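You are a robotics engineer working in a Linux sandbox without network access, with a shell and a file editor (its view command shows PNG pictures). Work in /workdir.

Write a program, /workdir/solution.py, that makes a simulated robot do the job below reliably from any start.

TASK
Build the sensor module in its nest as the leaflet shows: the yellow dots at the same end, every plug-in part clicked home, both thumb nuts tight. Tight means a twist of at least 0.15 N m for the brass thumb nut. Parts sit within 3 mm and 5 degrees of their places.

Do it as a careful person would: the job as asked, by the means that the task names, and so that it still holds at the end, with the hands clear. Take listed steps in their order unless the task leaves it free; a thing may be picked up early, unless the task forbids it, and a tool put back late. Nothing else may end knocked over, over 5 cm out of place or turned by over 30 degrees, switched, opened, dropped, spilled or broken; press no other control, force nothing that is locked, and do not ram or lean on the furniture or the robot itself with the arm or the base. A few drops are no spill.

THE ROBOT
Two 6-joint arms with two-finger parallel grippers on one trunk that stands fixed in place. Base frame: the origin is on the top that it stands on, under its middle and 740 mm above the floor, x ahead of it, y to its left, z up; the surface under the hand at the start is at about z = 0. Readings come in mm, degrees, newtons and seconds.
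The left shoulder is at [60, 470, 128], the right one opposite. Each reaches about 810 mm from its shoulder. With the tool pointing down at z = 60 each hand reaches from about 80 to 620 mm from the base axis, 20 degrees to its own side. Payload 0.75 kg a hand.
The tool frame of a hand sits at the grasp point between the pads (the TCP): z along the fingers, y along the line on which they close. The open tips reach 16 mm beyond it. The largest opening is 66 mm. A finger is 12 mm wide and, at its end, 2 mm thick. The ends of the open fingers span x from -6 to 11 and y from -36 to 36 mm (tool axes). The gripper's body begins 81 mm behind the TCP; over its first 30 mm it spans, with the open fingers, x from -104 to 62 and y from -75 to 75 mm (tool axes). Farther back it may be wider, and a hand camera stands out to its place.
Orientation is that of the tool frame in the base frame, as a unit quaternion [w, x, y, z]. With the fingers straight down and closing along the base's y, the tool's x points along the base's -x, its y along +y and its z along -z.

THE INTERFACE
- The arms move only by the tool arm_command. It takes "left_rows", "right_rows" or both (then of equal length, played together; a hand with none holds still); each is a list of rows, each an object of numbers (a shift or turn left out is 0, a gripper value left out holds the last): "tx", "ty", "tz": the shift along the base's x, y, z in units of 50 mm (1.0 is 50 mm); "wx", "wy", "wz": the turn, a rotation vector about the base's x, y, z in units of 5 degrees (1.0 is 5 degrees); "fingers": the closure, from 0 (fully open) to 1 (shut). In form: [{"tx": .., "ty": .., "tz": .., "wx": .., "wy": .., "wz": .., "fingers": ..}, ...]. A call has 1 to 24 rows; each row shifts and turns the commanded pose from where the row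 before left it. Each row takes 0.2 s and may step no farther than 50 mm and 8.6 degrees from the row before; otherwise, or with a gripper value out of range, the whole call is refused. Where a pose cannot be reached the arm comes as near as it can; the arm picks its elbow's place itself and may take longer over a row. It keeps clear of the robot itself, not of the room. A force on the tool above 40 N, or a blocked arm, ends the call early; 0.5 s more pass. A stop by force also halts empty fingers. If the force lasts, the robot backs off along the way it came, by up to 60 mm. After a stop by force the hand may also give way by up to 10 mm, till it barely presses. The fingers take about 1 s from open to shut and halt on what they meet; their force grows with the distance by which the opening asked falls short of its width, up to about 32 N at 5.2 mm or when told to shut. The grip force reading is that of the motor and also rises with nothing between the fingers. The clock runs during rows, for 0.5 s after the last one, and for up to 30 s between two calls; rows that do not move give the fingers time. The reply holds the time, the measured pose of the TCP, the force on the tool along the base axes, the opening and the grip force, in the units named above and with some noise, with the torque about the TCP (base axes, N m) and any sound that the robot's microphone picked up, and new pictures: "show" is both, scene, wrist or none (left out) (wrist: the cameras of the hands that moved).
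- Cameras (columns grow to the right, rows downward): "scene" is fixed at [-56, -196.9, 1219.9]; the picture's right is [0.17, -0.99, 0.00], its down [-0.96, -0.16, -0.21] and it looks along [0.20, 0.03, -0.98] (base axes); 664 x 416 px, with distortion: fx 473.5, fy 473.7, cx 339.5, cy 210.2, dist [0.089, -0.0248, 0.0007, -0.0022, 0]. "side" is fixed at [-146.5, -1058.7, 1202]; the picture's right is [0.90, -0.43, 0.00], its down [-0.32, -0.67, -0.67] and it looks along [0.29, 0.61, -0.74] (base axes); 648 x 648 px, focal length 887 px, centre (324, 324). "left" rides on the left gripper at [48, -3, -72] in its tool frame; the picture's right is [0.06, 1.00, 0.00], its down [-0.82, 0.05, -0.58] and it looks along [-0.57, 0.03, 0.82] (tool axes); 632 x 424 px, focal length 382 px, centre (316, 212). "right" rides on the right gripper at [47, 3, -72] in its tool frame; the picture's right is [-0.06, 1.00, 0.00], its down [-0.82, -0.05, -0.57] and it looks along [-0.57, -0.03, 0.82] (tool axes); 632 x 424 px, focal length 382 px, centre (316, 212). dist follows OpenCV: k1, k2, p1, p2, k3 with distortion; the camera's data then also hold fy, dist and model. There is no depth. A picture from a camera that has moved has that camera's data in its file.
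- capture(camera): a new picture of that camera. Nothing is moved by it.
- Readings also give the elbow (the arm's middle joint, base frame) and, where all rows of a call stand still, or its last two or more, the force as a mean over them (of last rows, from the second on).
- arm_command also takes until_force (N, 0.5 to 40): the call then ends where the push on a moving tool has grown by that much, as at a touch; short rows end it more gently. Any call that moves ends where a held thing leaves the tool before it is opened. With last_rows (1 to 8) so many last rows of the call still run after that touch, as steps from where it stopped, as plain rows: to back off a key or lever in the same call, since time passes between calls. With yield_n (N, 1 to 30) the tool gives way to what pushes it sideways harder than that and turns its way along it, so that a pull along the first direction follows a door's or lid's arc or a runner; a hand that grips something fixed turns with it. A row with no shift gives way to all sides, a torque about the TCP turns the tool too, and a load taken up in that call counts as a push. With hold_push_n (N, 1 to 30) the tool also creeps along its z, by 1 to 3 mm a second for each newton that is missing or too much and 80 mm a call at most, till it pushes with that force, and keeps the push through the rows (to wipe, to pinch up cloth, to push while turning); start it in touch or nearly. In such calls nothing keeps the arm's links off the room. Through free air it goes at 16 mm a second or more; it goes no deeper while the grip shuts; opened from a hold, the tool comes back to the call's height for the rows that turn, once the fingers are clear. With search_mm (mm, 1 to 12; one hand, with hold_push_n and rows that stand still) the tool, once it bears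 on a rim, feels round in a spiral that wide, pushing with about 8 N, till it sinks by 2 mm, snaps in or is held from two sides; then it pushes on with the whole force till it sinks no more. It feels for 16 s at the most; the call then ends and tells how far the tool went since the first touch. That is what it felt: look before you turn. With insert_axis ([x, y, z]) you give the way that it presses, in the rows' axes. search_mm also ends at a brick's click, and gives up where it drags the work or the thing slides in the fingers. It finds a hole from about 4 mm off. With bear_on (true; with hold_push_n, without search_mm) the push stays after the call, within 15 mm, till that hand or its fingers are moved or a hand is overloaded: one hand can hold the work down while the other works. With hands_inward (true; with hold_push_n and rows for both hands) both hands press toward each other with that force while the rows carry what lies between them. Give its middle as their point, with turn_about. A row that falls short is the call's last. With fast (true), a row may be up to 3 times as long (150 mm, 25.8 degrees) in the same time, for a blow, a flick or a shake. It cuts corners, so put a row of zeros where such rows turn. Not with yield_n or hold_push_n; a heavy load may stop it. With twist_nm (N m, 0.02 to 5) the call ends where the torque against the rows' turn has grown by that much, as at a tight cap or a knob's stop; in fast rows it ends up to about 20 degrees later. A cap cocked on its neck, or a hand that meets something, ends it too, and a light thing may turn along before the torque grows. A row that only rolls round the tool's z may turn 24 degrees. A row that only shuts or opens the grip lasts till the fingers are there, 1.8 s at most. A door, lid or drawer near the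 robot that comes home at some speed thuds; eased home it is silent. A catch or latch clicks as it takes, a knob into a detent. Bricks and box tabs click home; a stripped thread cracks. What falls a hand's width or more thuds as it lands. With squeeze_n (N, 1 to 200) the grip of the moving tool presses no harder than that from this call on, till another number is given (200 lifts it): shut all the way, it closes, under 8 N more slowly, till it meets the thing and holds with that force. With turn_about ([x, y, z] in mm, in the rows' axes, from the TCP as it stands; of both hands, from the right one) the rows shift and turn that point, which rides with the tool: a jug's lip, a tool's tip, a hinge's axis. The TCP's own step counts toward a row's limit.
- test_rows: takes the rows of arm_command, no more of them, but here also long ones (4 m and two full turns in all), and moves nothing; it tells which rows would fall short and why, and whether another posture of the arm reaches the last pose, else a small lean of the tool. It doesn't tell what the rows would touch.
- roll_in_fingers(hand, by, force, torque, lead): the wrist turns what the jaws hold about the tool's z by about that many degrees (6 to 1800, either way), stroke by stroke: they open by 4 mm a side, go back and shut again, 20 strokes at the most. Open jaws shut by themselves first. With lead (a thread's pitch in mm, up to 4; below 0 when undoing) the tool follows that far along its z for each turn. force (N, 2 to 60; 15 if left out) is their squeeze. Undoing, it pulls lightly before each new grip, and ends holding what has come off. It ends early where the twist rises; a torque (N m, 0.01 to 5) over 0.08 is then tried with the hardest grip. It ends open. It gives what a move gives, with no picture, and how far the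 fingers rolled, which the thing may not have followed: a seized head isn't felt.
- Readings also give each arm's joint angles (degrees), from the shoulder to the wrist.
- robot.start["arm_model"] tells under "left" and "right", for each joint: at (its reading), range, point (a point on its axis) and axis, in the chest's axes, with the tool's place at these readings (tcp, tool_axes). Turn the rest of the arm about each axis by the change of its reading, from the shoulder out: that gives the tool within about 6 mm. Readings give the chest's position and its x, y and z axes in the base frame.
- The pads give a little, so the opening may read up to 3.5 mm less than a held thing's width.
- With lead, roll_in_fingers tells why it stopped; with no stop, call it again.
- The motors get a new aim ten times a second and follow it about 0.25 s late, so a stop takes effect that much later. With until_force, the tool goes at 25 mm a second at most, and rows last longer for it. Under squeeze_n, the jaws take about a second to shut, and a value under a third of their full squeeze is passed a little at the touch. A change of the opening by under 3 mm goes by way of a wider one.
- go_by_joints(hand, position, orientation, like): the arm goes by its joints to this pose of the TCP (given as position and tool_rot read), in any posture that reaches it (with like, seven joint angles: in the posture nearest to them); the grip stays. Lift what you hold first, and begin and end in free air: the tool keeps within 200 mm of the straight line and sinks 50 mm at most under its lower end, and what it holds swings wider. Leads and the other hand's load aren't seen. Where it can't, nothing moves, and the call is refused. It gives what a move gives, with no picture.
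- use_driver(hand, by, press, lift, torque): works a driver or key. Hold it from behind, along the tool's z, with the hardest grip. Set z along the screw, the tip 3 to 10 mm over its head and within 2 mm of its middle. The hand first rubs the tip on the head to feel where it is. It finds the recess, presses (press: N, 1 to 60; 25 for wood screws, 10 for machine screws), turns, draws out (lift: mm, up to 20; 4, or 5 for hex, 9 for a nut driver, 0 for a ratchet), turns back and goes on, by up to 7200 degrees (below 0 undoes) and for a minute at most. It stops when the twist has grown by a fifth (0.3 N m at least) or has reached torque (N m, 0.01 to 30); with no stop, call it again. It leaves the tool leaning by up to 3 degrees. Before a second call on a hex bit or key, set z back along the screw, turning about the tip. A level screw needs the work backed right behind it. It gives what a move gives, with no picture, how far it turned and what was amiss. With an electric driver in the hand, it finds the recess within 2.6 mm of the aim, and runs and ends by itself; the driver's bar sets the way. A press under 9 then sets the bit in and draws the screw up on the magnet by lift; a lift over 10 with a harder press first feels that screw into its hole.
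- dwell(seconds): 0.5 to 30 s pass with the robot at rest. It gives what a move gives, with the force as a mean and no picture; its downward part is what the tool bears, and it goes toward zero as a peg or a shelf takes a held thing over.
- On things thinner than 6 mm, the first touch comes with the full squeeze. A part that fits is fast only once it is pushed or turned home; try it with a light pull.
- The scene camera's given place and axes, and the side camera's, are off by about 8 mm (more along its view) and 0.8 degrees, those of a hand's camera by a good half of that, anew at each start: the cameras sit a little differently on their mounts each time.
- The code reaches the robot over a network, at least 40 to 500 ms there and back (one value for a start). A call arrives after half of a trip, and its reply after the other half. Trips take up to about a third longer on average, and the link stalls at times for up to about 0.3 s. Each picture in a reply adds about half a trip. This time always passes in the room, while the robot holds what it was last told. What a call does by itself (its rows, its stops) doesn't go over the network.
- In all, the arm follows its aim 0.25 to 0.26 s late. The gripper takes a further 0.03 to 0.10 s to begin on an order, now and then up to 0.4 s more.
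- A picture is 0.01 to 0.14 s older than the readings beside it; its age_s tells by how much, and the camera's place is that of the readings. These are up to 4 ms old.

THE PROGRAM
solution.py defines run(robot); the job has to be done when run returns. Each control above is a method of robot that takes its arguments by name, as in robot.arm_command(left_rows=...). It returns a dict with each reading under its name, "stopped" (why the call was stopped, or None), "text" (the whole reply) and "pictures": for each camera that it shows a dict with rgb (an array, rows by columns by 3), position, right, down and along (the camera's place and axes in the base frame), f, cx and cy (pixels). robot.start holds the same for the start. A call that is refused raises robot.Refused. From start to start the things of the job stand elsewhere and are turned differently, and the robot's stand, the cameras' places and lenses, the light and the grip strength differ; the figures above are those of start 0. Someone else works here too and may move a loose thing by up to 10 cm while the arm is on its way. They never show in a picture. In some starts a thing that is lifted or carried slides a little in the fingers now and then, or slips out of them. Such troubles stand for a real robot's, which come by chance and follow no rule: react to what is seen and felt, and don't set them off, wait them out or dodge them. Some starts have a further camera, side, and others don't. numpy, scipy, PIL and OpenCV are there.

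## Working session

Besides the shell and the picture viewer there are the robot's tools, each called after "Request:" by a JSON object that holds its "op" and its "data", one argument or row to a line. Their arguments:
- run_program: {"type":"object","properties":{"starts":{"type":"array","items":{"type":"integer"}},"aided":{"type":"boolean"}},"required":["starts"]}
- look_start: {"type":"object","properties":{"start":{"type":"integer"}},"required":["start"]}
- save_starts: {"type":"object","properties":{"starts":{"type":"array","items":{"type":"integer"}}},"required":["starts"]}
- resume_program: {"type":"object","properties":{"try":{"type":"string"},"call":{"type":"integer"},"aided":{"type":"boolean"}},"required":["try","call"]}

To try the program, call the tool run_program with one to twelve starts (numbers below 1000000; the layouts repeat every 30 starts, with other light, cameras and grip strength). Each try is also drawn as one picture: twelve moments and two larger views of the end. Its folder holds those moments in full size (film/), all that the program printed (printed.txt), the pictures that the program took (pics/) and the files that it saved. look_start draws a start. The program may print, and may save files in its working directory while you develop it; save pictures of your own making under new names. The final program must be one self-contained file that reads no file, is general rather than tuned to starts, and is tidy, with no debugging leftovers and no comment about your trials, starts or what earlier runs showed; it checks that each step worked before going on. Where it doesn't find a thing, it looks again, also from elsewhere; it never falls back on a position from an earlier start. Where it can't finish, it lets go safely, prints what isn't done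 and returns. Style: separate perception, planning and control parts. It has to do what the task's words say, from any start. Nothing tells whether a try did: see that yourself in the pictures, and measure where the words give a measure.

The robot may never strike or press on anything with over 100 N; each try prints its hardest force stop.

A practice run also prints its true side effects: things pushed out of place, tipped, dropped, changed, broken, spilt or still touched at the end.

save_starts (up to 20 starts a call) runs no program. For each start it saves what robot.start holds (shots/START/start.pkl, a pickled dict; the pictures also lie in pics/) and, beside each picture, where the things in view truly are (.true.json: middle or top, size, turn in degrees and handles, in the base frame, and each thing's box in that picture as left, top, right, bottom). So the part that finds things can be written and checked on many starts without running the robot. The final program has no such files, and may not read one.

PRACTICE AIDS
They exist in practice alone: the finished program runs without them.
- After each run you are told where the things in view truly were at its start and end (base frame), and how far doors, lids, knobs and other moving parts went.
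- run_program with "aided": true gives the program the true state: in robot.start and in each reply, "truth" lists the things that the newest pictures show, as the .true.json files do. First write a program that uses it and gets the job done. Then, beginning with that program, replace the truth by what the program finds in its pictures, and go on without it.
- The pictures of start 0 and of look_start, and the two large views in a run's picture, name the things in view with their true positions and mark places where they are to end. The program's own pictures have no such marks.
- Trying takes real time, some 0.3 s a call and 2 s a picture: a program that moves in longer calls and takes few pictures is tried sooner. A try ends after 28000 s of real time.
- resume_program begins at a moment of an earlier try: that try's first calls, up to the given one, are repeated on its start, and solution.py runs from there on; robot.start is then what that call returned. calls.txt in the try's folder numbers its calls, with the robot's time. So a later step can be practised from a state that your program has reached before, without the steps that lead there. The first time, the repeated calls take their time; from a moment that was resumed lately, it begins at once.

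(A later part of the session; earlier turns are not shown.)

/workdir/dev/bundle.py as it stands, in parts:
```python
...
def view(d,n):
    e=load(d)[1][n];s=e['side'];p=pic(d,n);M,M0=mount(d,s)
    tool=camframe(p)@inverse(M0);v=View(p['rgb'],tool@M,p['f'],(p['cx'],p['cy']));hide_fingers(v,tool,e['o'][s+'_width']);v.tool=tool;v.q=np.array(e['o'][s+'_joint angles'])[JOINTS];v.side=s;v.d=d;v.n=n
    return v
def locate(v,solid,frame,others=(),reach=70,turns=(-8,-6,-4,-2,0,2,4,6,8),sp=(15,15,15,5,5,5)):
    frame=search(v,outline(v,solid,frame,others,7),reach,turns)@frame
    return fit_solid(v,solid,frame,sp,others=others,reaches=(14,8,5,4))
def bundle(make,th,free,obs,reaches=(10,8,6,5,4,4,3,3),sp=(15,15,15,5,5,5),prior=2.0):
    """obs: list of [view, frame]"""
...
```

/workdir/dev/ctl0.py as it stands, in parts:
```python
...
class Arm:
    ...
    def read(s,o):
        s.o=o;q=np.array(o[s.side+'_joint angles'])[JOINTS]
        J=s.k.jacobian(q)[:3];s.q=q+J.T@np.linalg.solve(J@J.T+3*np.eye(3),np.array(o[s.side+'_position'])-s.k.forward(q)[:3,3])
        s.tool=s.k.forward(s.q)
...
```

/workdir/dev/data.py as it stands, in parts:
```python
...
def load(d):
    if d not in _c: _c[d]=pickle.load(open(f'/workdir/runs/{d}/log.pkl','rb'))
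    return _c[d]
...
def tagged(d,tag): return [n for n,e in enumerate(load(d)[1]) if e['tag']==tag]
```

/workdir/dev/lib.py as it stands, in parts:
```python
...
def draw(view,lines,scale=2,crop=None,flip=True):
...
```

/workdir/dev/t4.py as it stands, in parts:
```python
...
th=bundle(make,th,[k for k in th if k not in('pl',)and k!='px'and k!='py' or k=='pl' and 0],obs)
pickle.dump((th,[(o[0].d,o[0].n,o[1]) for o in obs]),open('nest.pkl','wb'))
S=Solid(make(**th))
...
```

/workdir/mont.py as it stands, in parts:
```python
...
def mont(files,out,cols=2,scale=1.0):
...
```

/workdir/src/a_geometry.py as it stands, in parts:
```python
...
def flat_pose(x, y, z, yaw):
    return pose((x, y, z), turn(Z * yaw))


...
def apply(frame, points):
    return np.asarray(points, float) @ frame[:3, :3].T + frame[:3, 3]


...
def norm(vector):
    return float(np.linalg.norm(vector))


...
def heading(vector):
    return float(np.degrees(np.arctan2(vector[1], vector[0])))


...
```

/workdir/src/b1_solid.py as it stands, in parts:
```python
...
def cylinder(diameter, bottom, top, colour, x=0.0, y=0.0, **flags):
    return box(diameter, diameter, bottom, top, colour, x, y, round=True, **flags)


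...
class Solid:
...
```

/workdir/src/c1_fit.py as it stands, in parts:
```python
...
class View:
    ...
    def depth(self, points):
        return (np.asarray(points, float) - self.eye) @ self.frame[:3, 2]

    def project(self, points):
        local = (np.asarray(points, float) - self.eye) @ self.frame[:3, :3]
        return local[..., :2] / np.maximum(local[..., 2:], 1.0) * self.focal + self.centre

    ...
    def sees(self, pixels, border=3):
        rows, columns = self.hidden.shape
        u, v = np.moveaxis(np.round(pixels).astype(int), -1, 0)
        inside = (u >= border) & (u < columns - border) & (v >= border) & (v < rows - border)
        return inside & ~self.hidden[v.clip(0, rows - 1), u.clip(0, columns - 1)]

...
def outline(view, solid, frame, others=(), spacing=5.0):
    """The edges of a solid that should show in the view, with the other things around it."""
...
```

View /workdir/pics/a.png

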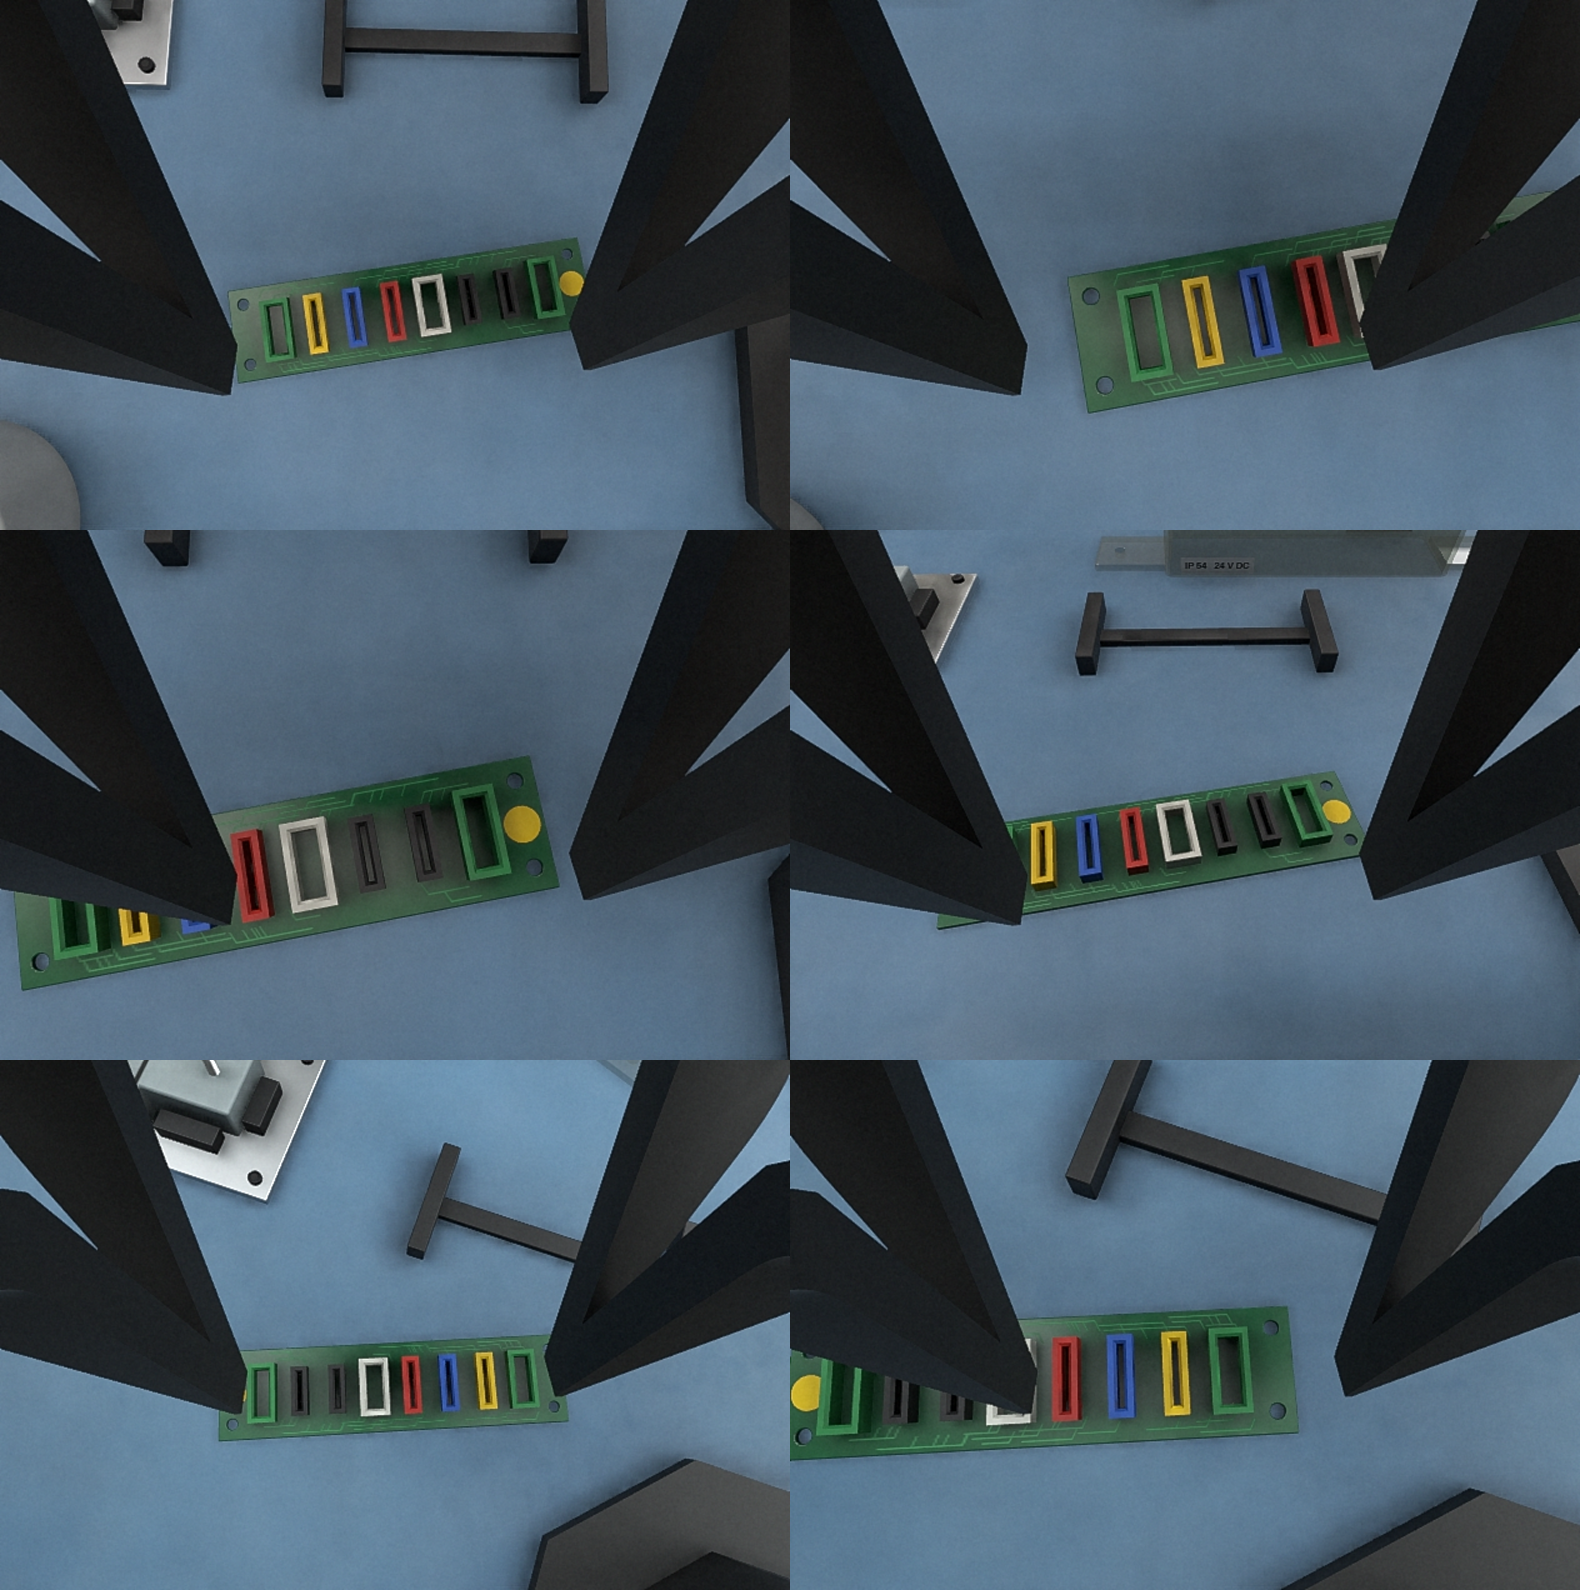

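```bash
cd /workdir/dev; cat > t5.py <<'E'
from bundle import *
import inspect
PCB=(40,90,52)
def make(L=180,W=46,t=1.6,top=9,hx=83,hy=15,hd=6,dx=-83,dd=12,x0=-66.5,x1=-47.5,x2=-28.5,x3=-9.5,x4=9.5,x5=28.5,x6=47.5,x7=66.5,pa=14,pb=28.5,fa=8.5,fb=24,ra=15,rb=28.5,ca=9,cb=28.5):
    P=[box(L,W,0,t,PCB,gloss=True),cylinder(dd,t,t+.05,(215,178,38),dx)]
    for a in (-1,1):
        for b in (-1,1): P.append(cylinder(hd,t,t+.05,(80,105,135),a*hx,b*hy))
    for x,(a,b),c in zip((x0,x1,x2,x3,x4,x5,x6,x7),((pa,pb),(fa,fb),(fa,fb),(ra,rb),(ca,cb),(ca,cb),(ca,cb),(pa,pb)),((40,130,65),(50,50,52),(50,50,52),(195,195,190),(180,45,42),(45,85,185),(210,170,30),(40,130,65))):
        P.append(box(a,b,t,top,c,x))
    return P
th={k:p.default for k,p in inspect.signature(make).parameters.items()}
S=Solid(make());obs=[]
for d in ('009_start7','009_start25'):
    b=[t for t in load(d)[0]['truth'] if t['name']=='circuit board'][0];print(b)
    for n in tagged(d,'board'):
        v=view(d,n);f=max((locate(v,S,flat_pose(*b['centre'][:2],0,b['yaw']+k)) for k in (0,180)),key=lambda f:f.support);print(n,round(f.support,2),f.count,round(heading(f.frame[:3,0])),end='; ')
        if f.support>.2 and f.count>100: obs.append([v,f.frame])
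print()
th=bundle(make,th,[k for k in th if k not in('L','t')],obs)
pickle.dump((th,[(o[0].d,o[0].n,o[1]) for o in obs]),open('board.pkl','wb'))
S=Solid(make(**th))
mont([draw(o[0],[outline(o[0],S,o[1],spacing=3).pixels],2.5,(760,400)) for o in obs[1:12:2]],'/workdir/pics/a.png',2,1)
E
python t5.py
```

```text
{'name': 'circuit board', 'centre': [107.0, -205.0, 5.0], 'size': [180.0, 46.0, 9.0], 'yaw': 100.0, 'tilt': 0, 'foot_top_z': [0.0, 9.0]}
100 0.63 524 105; 101 0.71 498 107; 102 0.54 661 107; 105 0.62 680 106; 108 0.57 994 107; 111 0.53 959 106; 114 0.68 609 106; 117 0.49 793 106; {'name': 'circuit board', 'centre': [148.0, -274.0, 5.0], 'size': [180.0, 46.0, 9.0], 'yaw': -68.0, 'tilt': 0, 'foot_top_z': [0.0, 9.0]}
94 0.63 488 -69; 95 0.64 564 -69; 96 0.55 621 -69; 99 0.64 719 -68; 102 0.62 679 -68; 105 0.6 748 -68; 108 0.56 589 -68; 111 0.6 692 -68; 
res [0.16 0.23] W=45.71(0.07) top=8.54(0.12) hx=83.01(0.16) hy=14.94(0.14) hd=5.07(0.20) dx=-82.32(0.17) dd=12.35(0.19) x0=-66.76(0.13) x1=-47.72(0.15) x2=-28.63(0.14) x3=-9.56(0.13) x4=9.47(0.13) x5=28.56(0.13) x6=47.65(0.13) x7=66.63(0.12) pa=13.78(0.09) pb=29.51(0.15) fa=8.35(0.12) fb=24.71(0.19) ra=15.04(0.12) rb=28.94(0.16) ca=8.89(0.07) cb=28.77(0.10)
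```

View /workdir/pics/a.png

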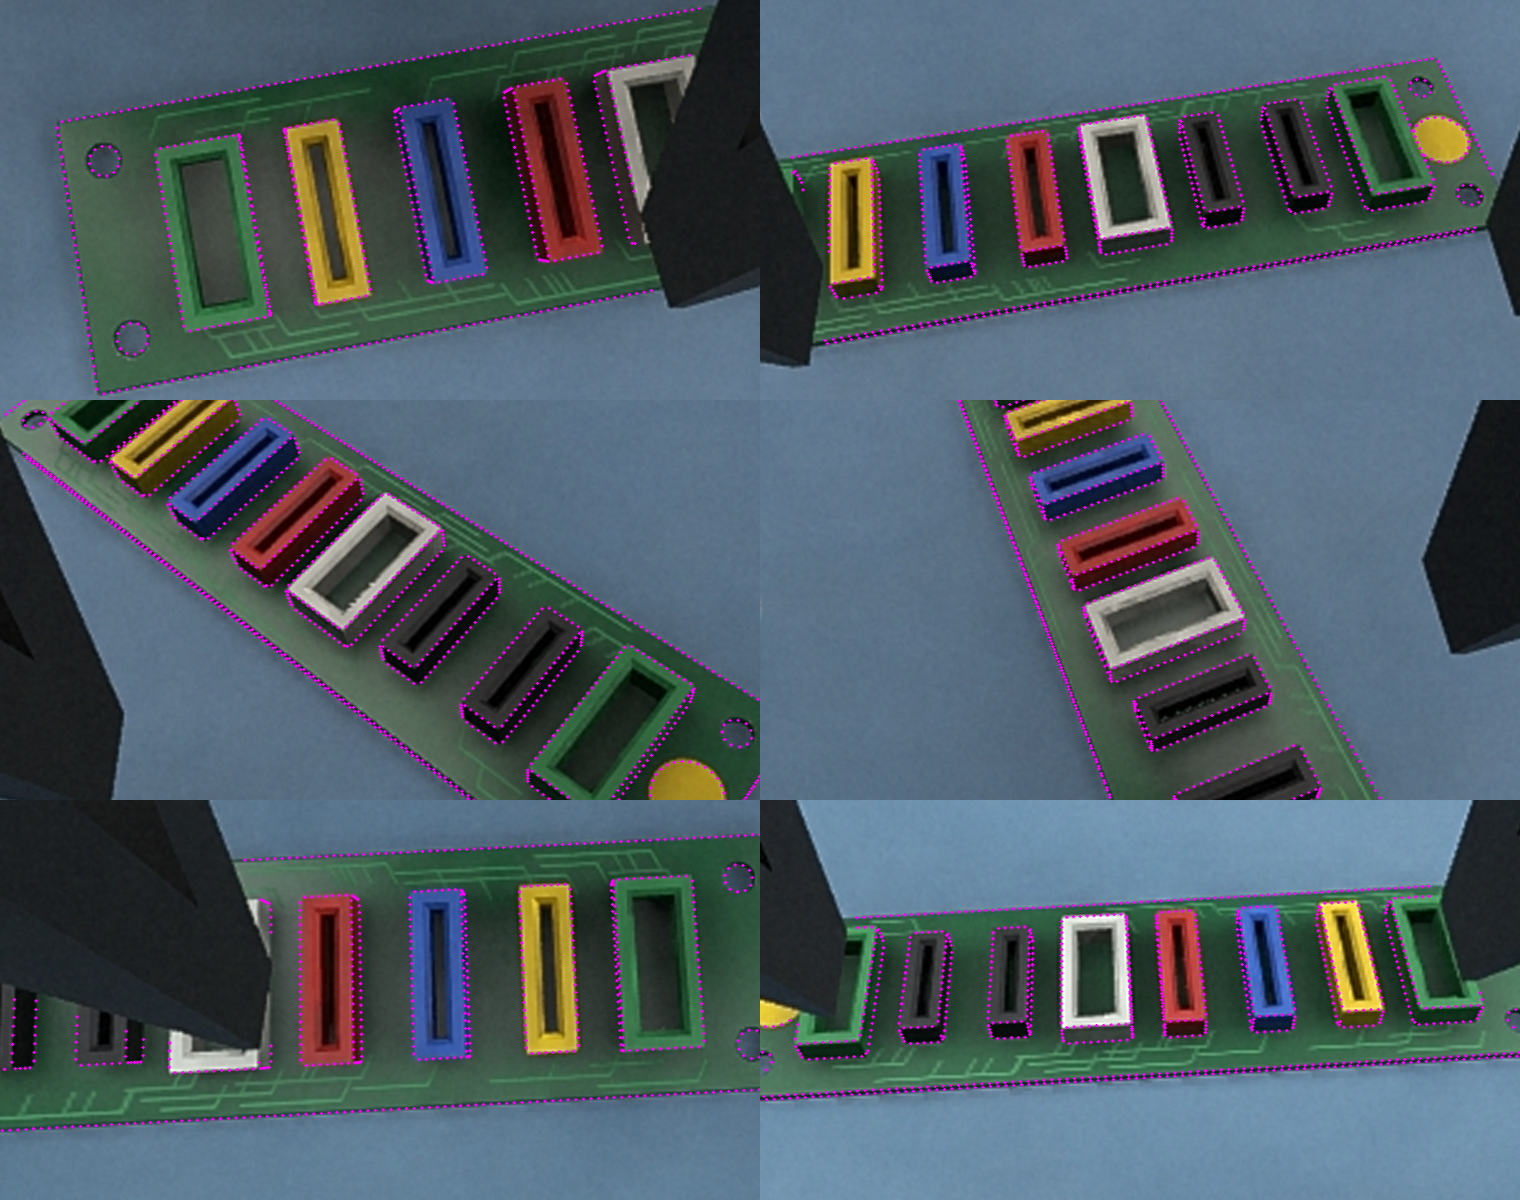

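```bash
cd /workdir/dev; cat > t6.py <<'E'
from bundle import *
src=open('t4.py').read();exec(src[src.index('GREY'):src.index('import inspect')])
th,o=pickle.load(open('nest.pkl','rb'));obs=[[view(d,n),F] for d,n,F in o]
th=bundle(make,th,[k for k in th if k not in('pl',)],obs,reaches=(5,4,4,3,3))
S=Solid(make(**th))
ims=[]
for v,F in obs:
    for p in ([-83,15,35],[83,-15,35],[130,0,32],[-130,0,32]):
        w=apply(F,p);px=v.project(w)
        if v.sees(px,30) and v.depth(w)<175: ims.append(draw(v,[outline(v,S,F,spacing=3).pixels],5,(380,380,*px)))
mont(ims[:16],'/workdir/pics/a.png',4,1)
E
python t6.py
```

```text
res [0.15 0.5 ] pw=97.69(0.08) pt=0.51(0.94) bx=162.34(0.07) by=39.34(0.07) bd=7.32(0.09) bh=3.48(0.95) sx=120.54(0.08) sy=27.34(0.06) sl=33.87(0.12) sw=11.50(0.10) st=10.33(0.94) ex=151.76(0.07) el=10.74(0.10) ew=28.85(0.14) top=22.37(0.94) hl=191.14(0.16) hw=55.66(0.07) earl=290.88(0.16) earw=40.51(0.09) dx=-109.26(0.09) dd=14.47(0.10) gl=191.18(0.15) gw=55.55(0.07) gi=2.65(0.03) px=81.72(0.11) py=14.75(0.05) pd=3.80(0.08) ph=20.89(0.34) tx=130.33(0.14) td=5.23(0.18) tz=19.30(0.36)
```

View /workdir/pics/a.png

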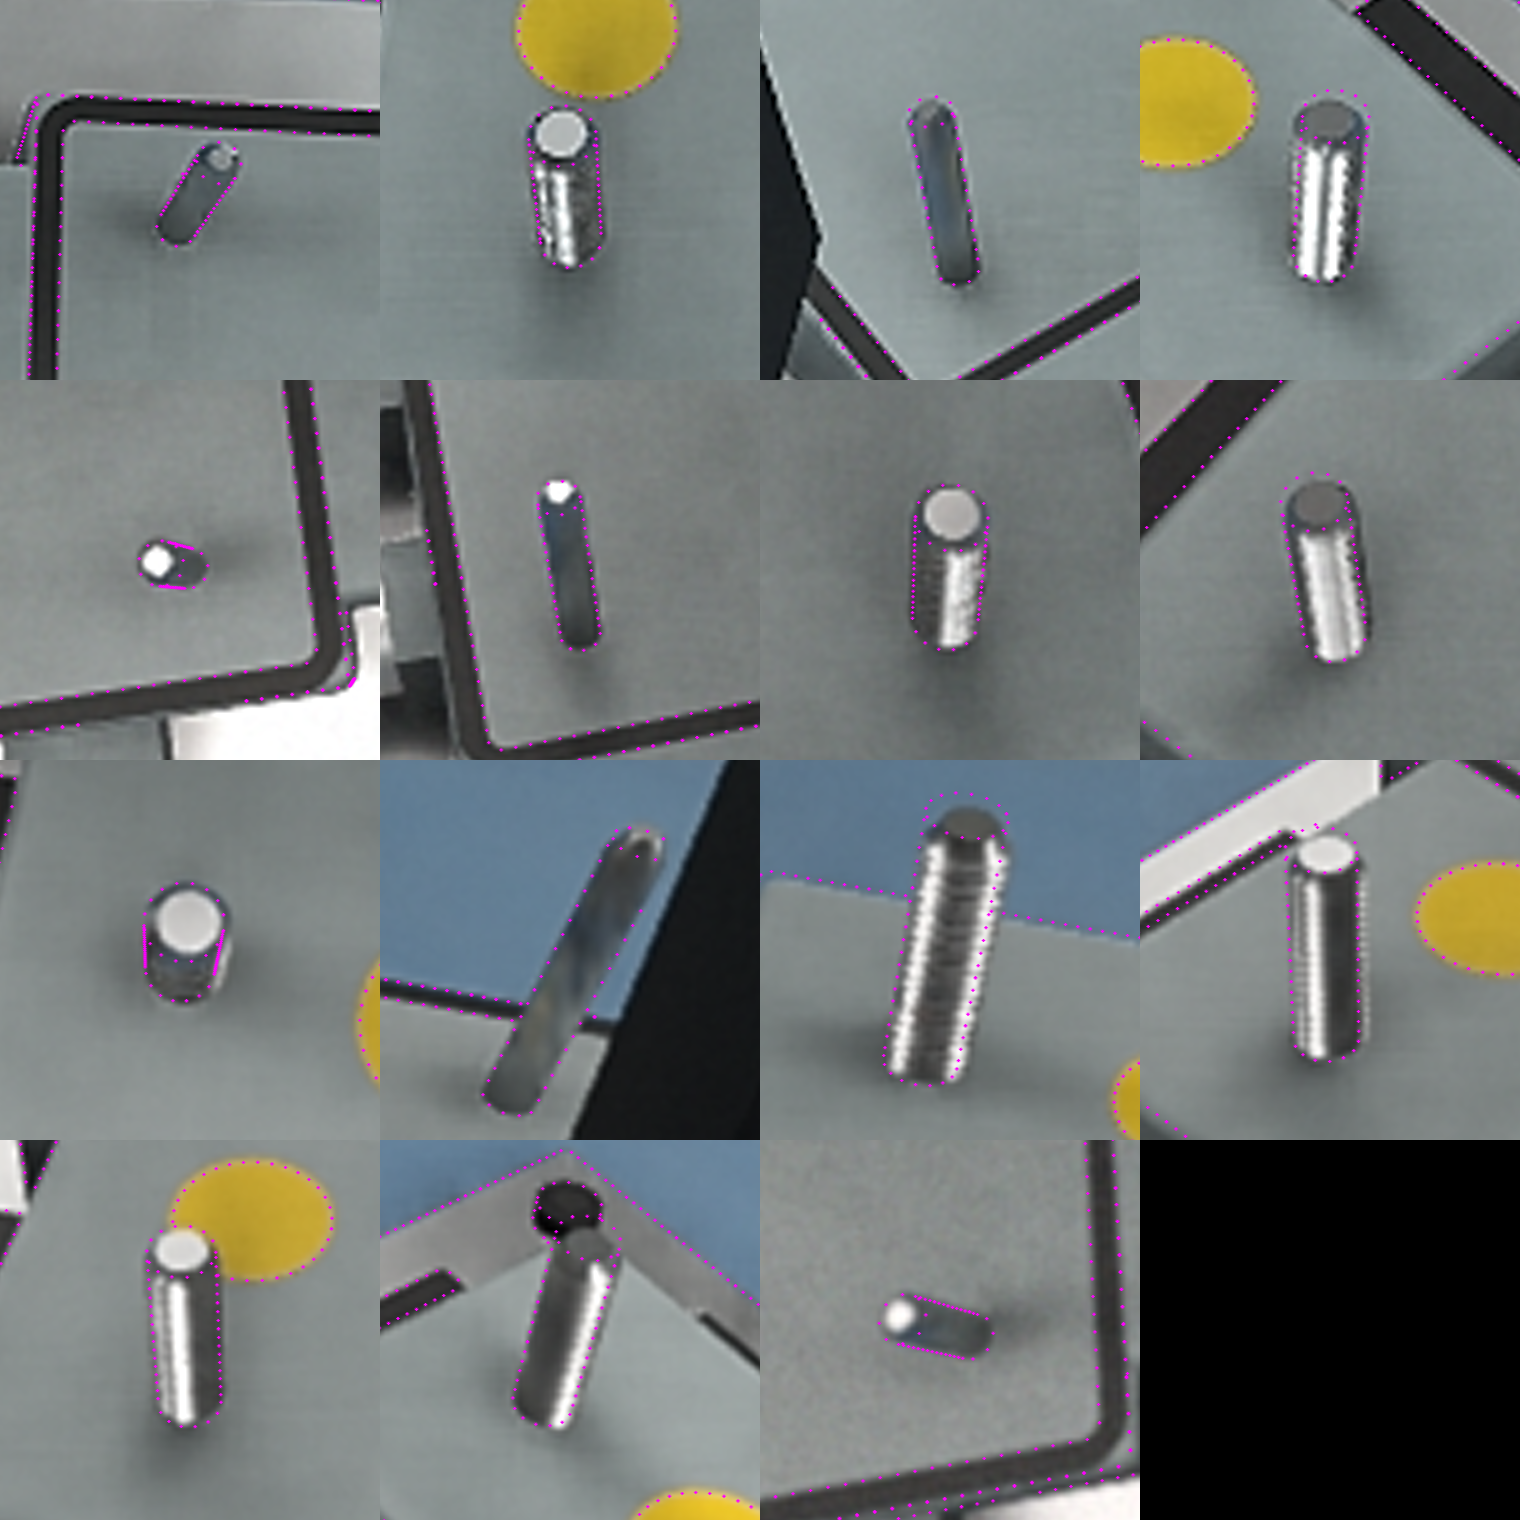

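```bash
cd /workdir/dev; cat > t7.py <<'E'
from bundle import *
ims=[]
for d in ('009_start7','009_start25'):
  T=load(d)[0]['truth']
  for name in ('terminal plug','relay','blade fuse','brass thumb nut','spacer'):
    k=0
    for n in tagged(d,name):
        v=view(d,n);tr=[t for t in load(d)[1][n]['o']['truth'] if t['name']==name]
        if not tr: continue
        t=min(tr,key=lambda t:norm(v.project(t['centre'])-[316,170]));px=v.project(t['centre'])
        k+=1
        if k>(3 if name in('relay','terminal plug') else 2): continue
        ims.append(draw(v,[],2.2,(300,300,*px)))
mont(ims[:25],'/workdir/pics/a.png',5,1)
E
python t7.py
```

```text
(no output)
```

View /workdir/pics/a.png

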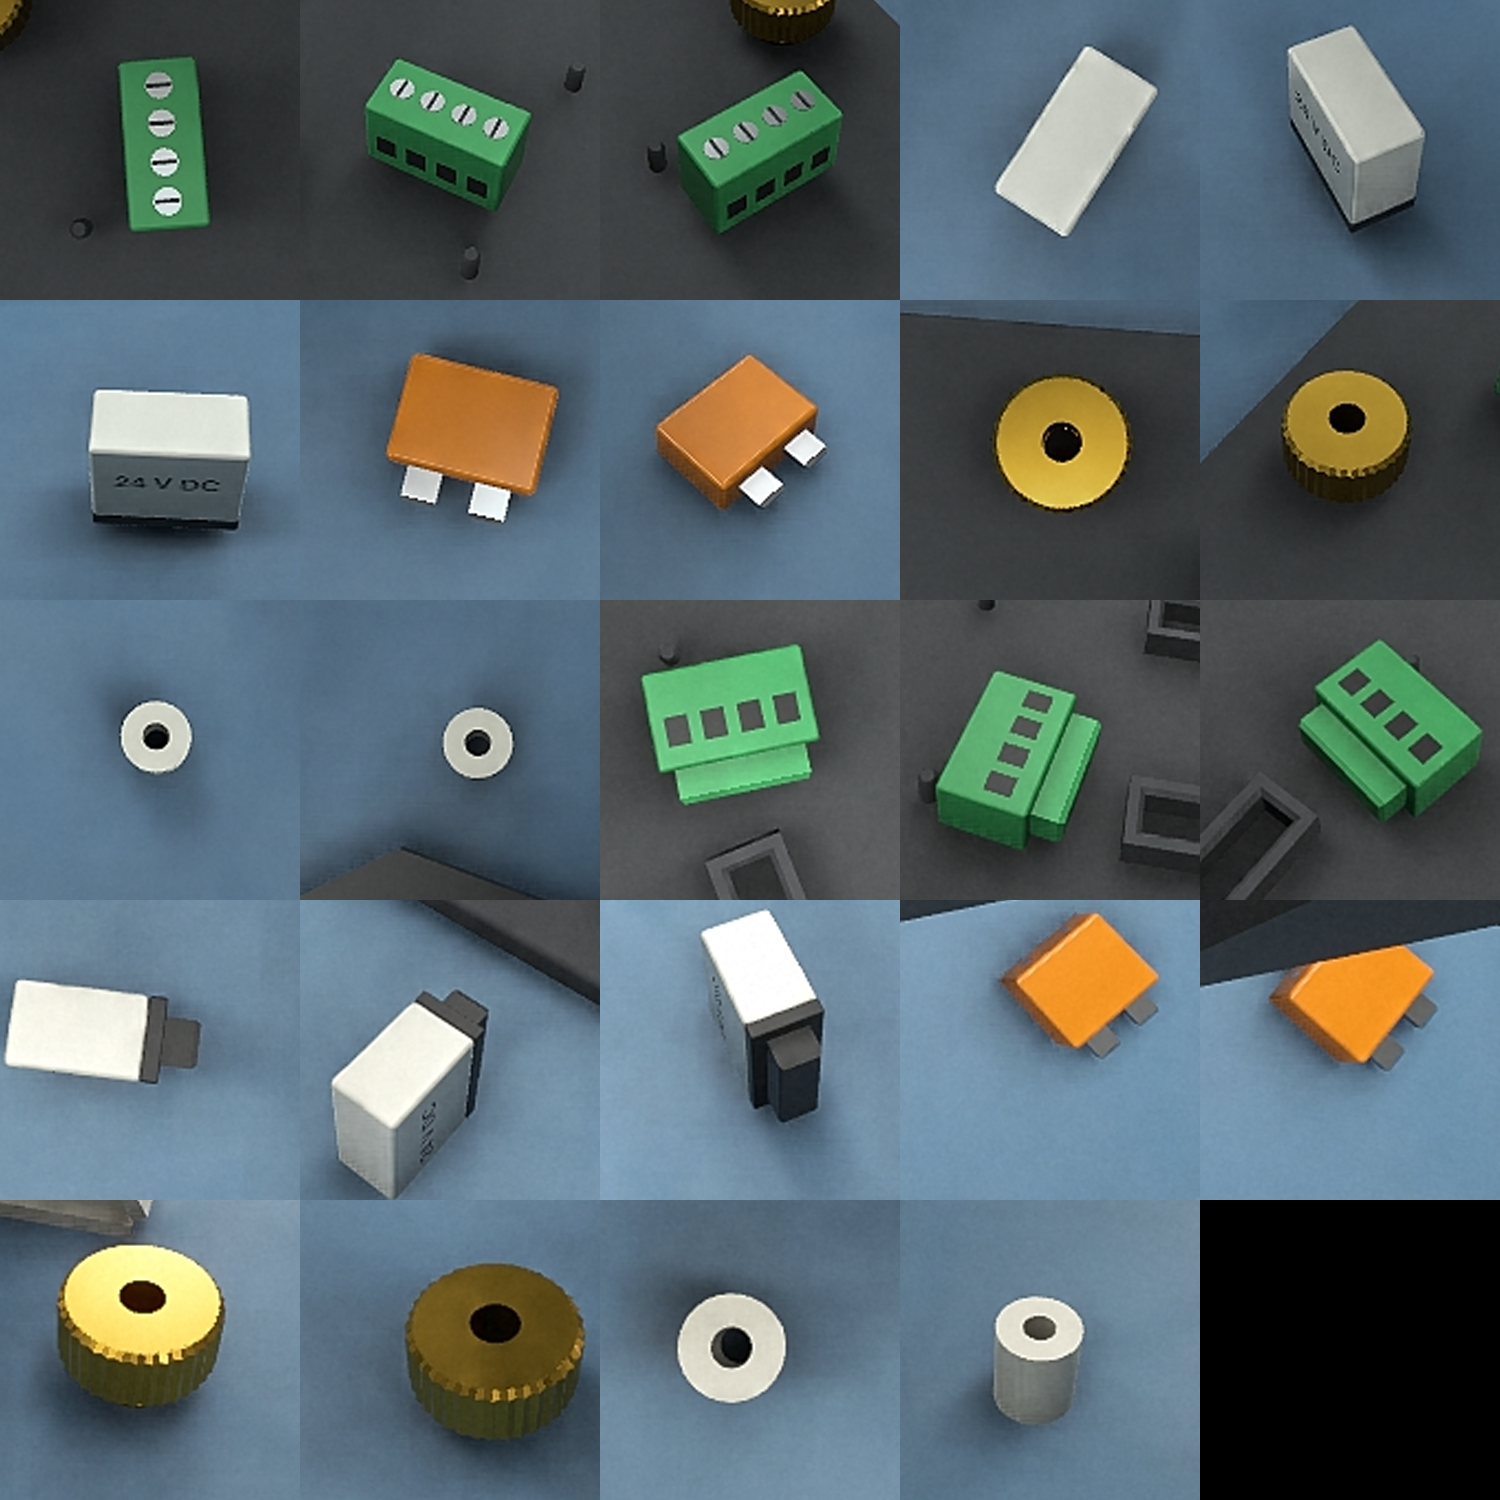

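```bash
cd /workdir/dev
cat > t7.py <<'E'
from bundle import *
f=lambda d,n:np.ascontiguousarray(pic(d,n)['rgb'][::-1,::-1,::-1])
a=tagged('009_start7','tray');b=tagged('009_start25','tray');c=tagged('009_start7','cover');e=tagged('009_start25','cover')
mont([f('009_start7',a[0]),f('009_start7',a[2]),f('009_start25',b[1]),f('009_start7',c[0]),f('009_start7',c[3]),f('009_start25',e[-1])],'/workdir/pics/a.png',2,1.2)
E
python t7.py
```

```text
(no output)
```

View /workdir/pics/a.png

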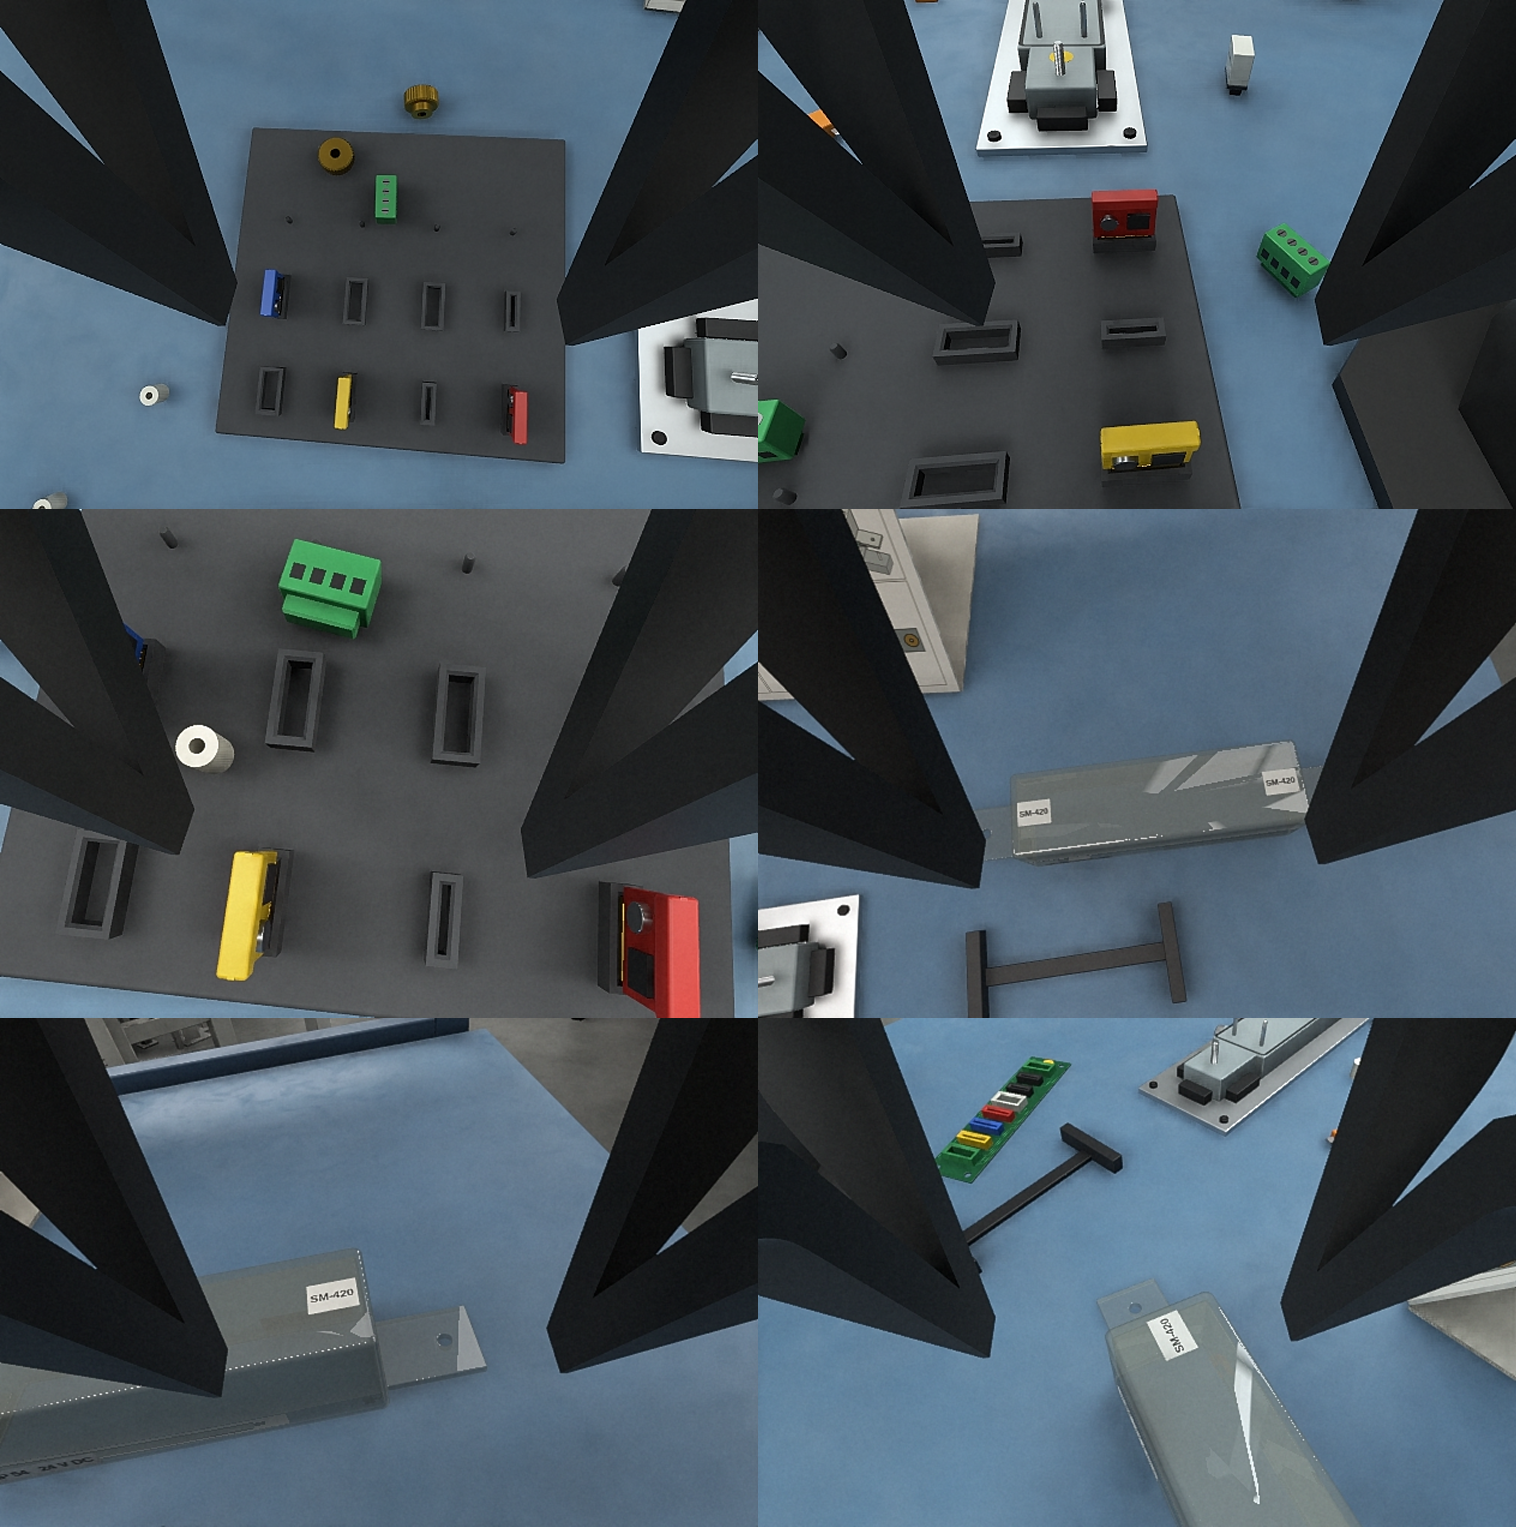

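```bash
cd /workdir/dev; cat > t8.py <<'E'
from bundle import *
import inspect
D=(64,64,66)
def make(x0=-30,x1=185,y0=-32,y1=182,t=8,ht=15,px=112,ph=18,cw=7,cl=28,cb=16,ct=40,row=60,pitch=50,ha=9,hb=29):
    P=[box(x1-x0,y1-y0,0,t,D,(x0+x1)/2,(y0+y1)/2)]
    for i in range(4):
        P.append(cylinder(3.5,t,ph,(45,45,47),px,pitch*i))
    for (r,i),(b,a) in {(0,0):(hb,ha),(0,1):(24.7,8.4),(0,2):(hb,ha),(0,3):(29.5,13.8),(1,0):(24.7,8.4),(1,1):(29.5,14),(1,2):(29.5,14),(1,3):(hb,ha)}.items():
        P.append(box(b,a,t,ht,D,r*row,i*pitch))
    for (r,i),c in {(0,0):(185,50,45),(0,2):(220,180,40),(1,3):(45,85,190)}.items():
        P.append(box(cl,cw,cb,ct,c,r*row,i*pitch))
    return P
th={k:p.default for k,p in inspect.signature(make).parameters.items()}
S=Solid(make());obs=[]
for d in ('009_start7','009_start25'):
    b=[t for t in load(d)[0]['truth'] if t['name']=='red sensor card'][0];print(b)
    for n in tagged(d,'tray'):
        v=view(d,n);f=locate(v,S,flat_pose(*b['centre'][:2],0,b['yaw']+90));print(n,round(f.support,2),f.count,round(heading(f.frame[:3,0])),end='; ')
        if f.support>.2 and f.count>100: obs.append([v,f.frame])
print()
th=bundle(make,th,[k for k in th if k not in('pitch','t')],obs,reaches=(16,14,10,8,6,5,4,3,3),prior=5)
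S=Solid(make(**th))
ims=[draw(o[0],[outline(o[0],S,o[1],spacing=4).pixels],1.2) for o in obs[0:12:3]]
pickle.dump((th,[(o[0].d,o[0].n,o[1]) for o in obs]),open('tray.pkl','wb'))
C=(115,130,132)
def make(L=296,ew=41,et=3,bl=194,bw=57,top=55,hx=132.5,hd=7.5,lx=82,ll=21,lw=18):
    P=[box(bl,bw,0,top,C,gloss=True),box(L,ew,0,et,(108,128,142),gloss=True)]
    for a in (-1,1): P+=[cylinder(hd,et,et+.05,BENCH,a*hx),box(ll,lw,top,top+.05,(205,200,198),a*lx)]
    return P
th={k:p.default for k,p in inspect.signature(make).parameters.items()}
S=Solid(make());obs=[]
for d in ('009_start7','009_start25'):
    b=[t for t in load(d)[0]['truth'] if t['name']=='clear cover'][0];print(b)
    for n in tagged(d,'cover'):
        v=view(d,n);f=locate(v,S,flat_pose(*b['centre'][:2],0,b['yaw']));print(n,round(f.support,2),f.count,round(heading(f.frame[:3,0])),end='; ')
        if f.support>.2 and f.count>50: obs.append([v,f.frame])
print()
th=bundle(make,th,[k for k in th if k not in('top','et','hx','hd')],obs,reaches=(14,10,8,6,5,4,3,3),prior=5)
S=Solid(make(**th))
ims+=[draw(o[0],[outline(o[0],S,o[1],spacing=4).pixels],1.2) for o in obs[0:6:3]]
mont(ims,'/workdir/pics/a.png',2,1)
E
python t8.py
```

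```text
{'name': 'red sensor card', 'centre': [240.0, 355.0, 25.0], 'size': [7.0, 28.0, 31.0], 'yaw': -90.0, 'tilt': 0, 'foot_top_z': [9.0, 40.0]}
66 0.4 594 -1; 68 0.4 699 -1; 71 0.58 550 -1; 72 0.61 400 -1; {'name': 'red sensor card', 'centre': [248.0, 250.0, 25.0], 'size': [7.0, 28.0, 31.0], 'yaw': -88.0, 'tilt': 0, 'foot_top_z': [9.0, 40.0]}
56 0.4 647 3; 57 0.45 727 2; 60 0.55 968 2; 63 0.61 802 2; 64 0.62 478 2; 
res [0.14 0.19] x0=-29.69(0.07) x1=178.83(0.30) y0=-33.92(0.14) y1=184.50(0.24) ht=15.02(0.12) px=111.99(0.20) ph=15.84(0.48) cw=6.51(0.16) cl=27.56(0.10) cb=17.88(0.23) ct=40.16(0.19) row=59.75(0.08) ha=8.87(0.19) hb=28.97(0.17)
{'name': 'clear cover', 'centre': [348.0, -303.0, 28.0], 'size': [296.0, 58.0, 55.0], 'yaw': -91.0, 'tilt': 0, 'foot_top_z': [0.0, 55.0]}
119 0.51 250 -88; 120 0.57 310 -86; 121 0.58 253 -87; 122 0.44 331 -86; 123 0.55 248 -86; 124 0.58 410 -87; 125 0.51 427 -86; 126 0.59 237 -86; {'name': 'clear cover', 'centre': [502.0, -398.0, 28.0], 'size': [296.0, 58.0, 55.0], 'yaw': 157.0, 'tilt': 0, 'foot_top_z': [0.0, 55.0]}
113 0.61 253 156; 114 0.56 278 157; 115 0.53 250 156; 116 0.55 291 156; 117 0.63 243 157; 118 0.57 235 156; 
res [0.29 0.36] L=297.54(0.68) ew=40.35(0.24) bl=194.39(0.67) bw=57.08(0.31) lx=82.37(0.42) ll=22.25(0.31) lw=16.30(0.30)
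```

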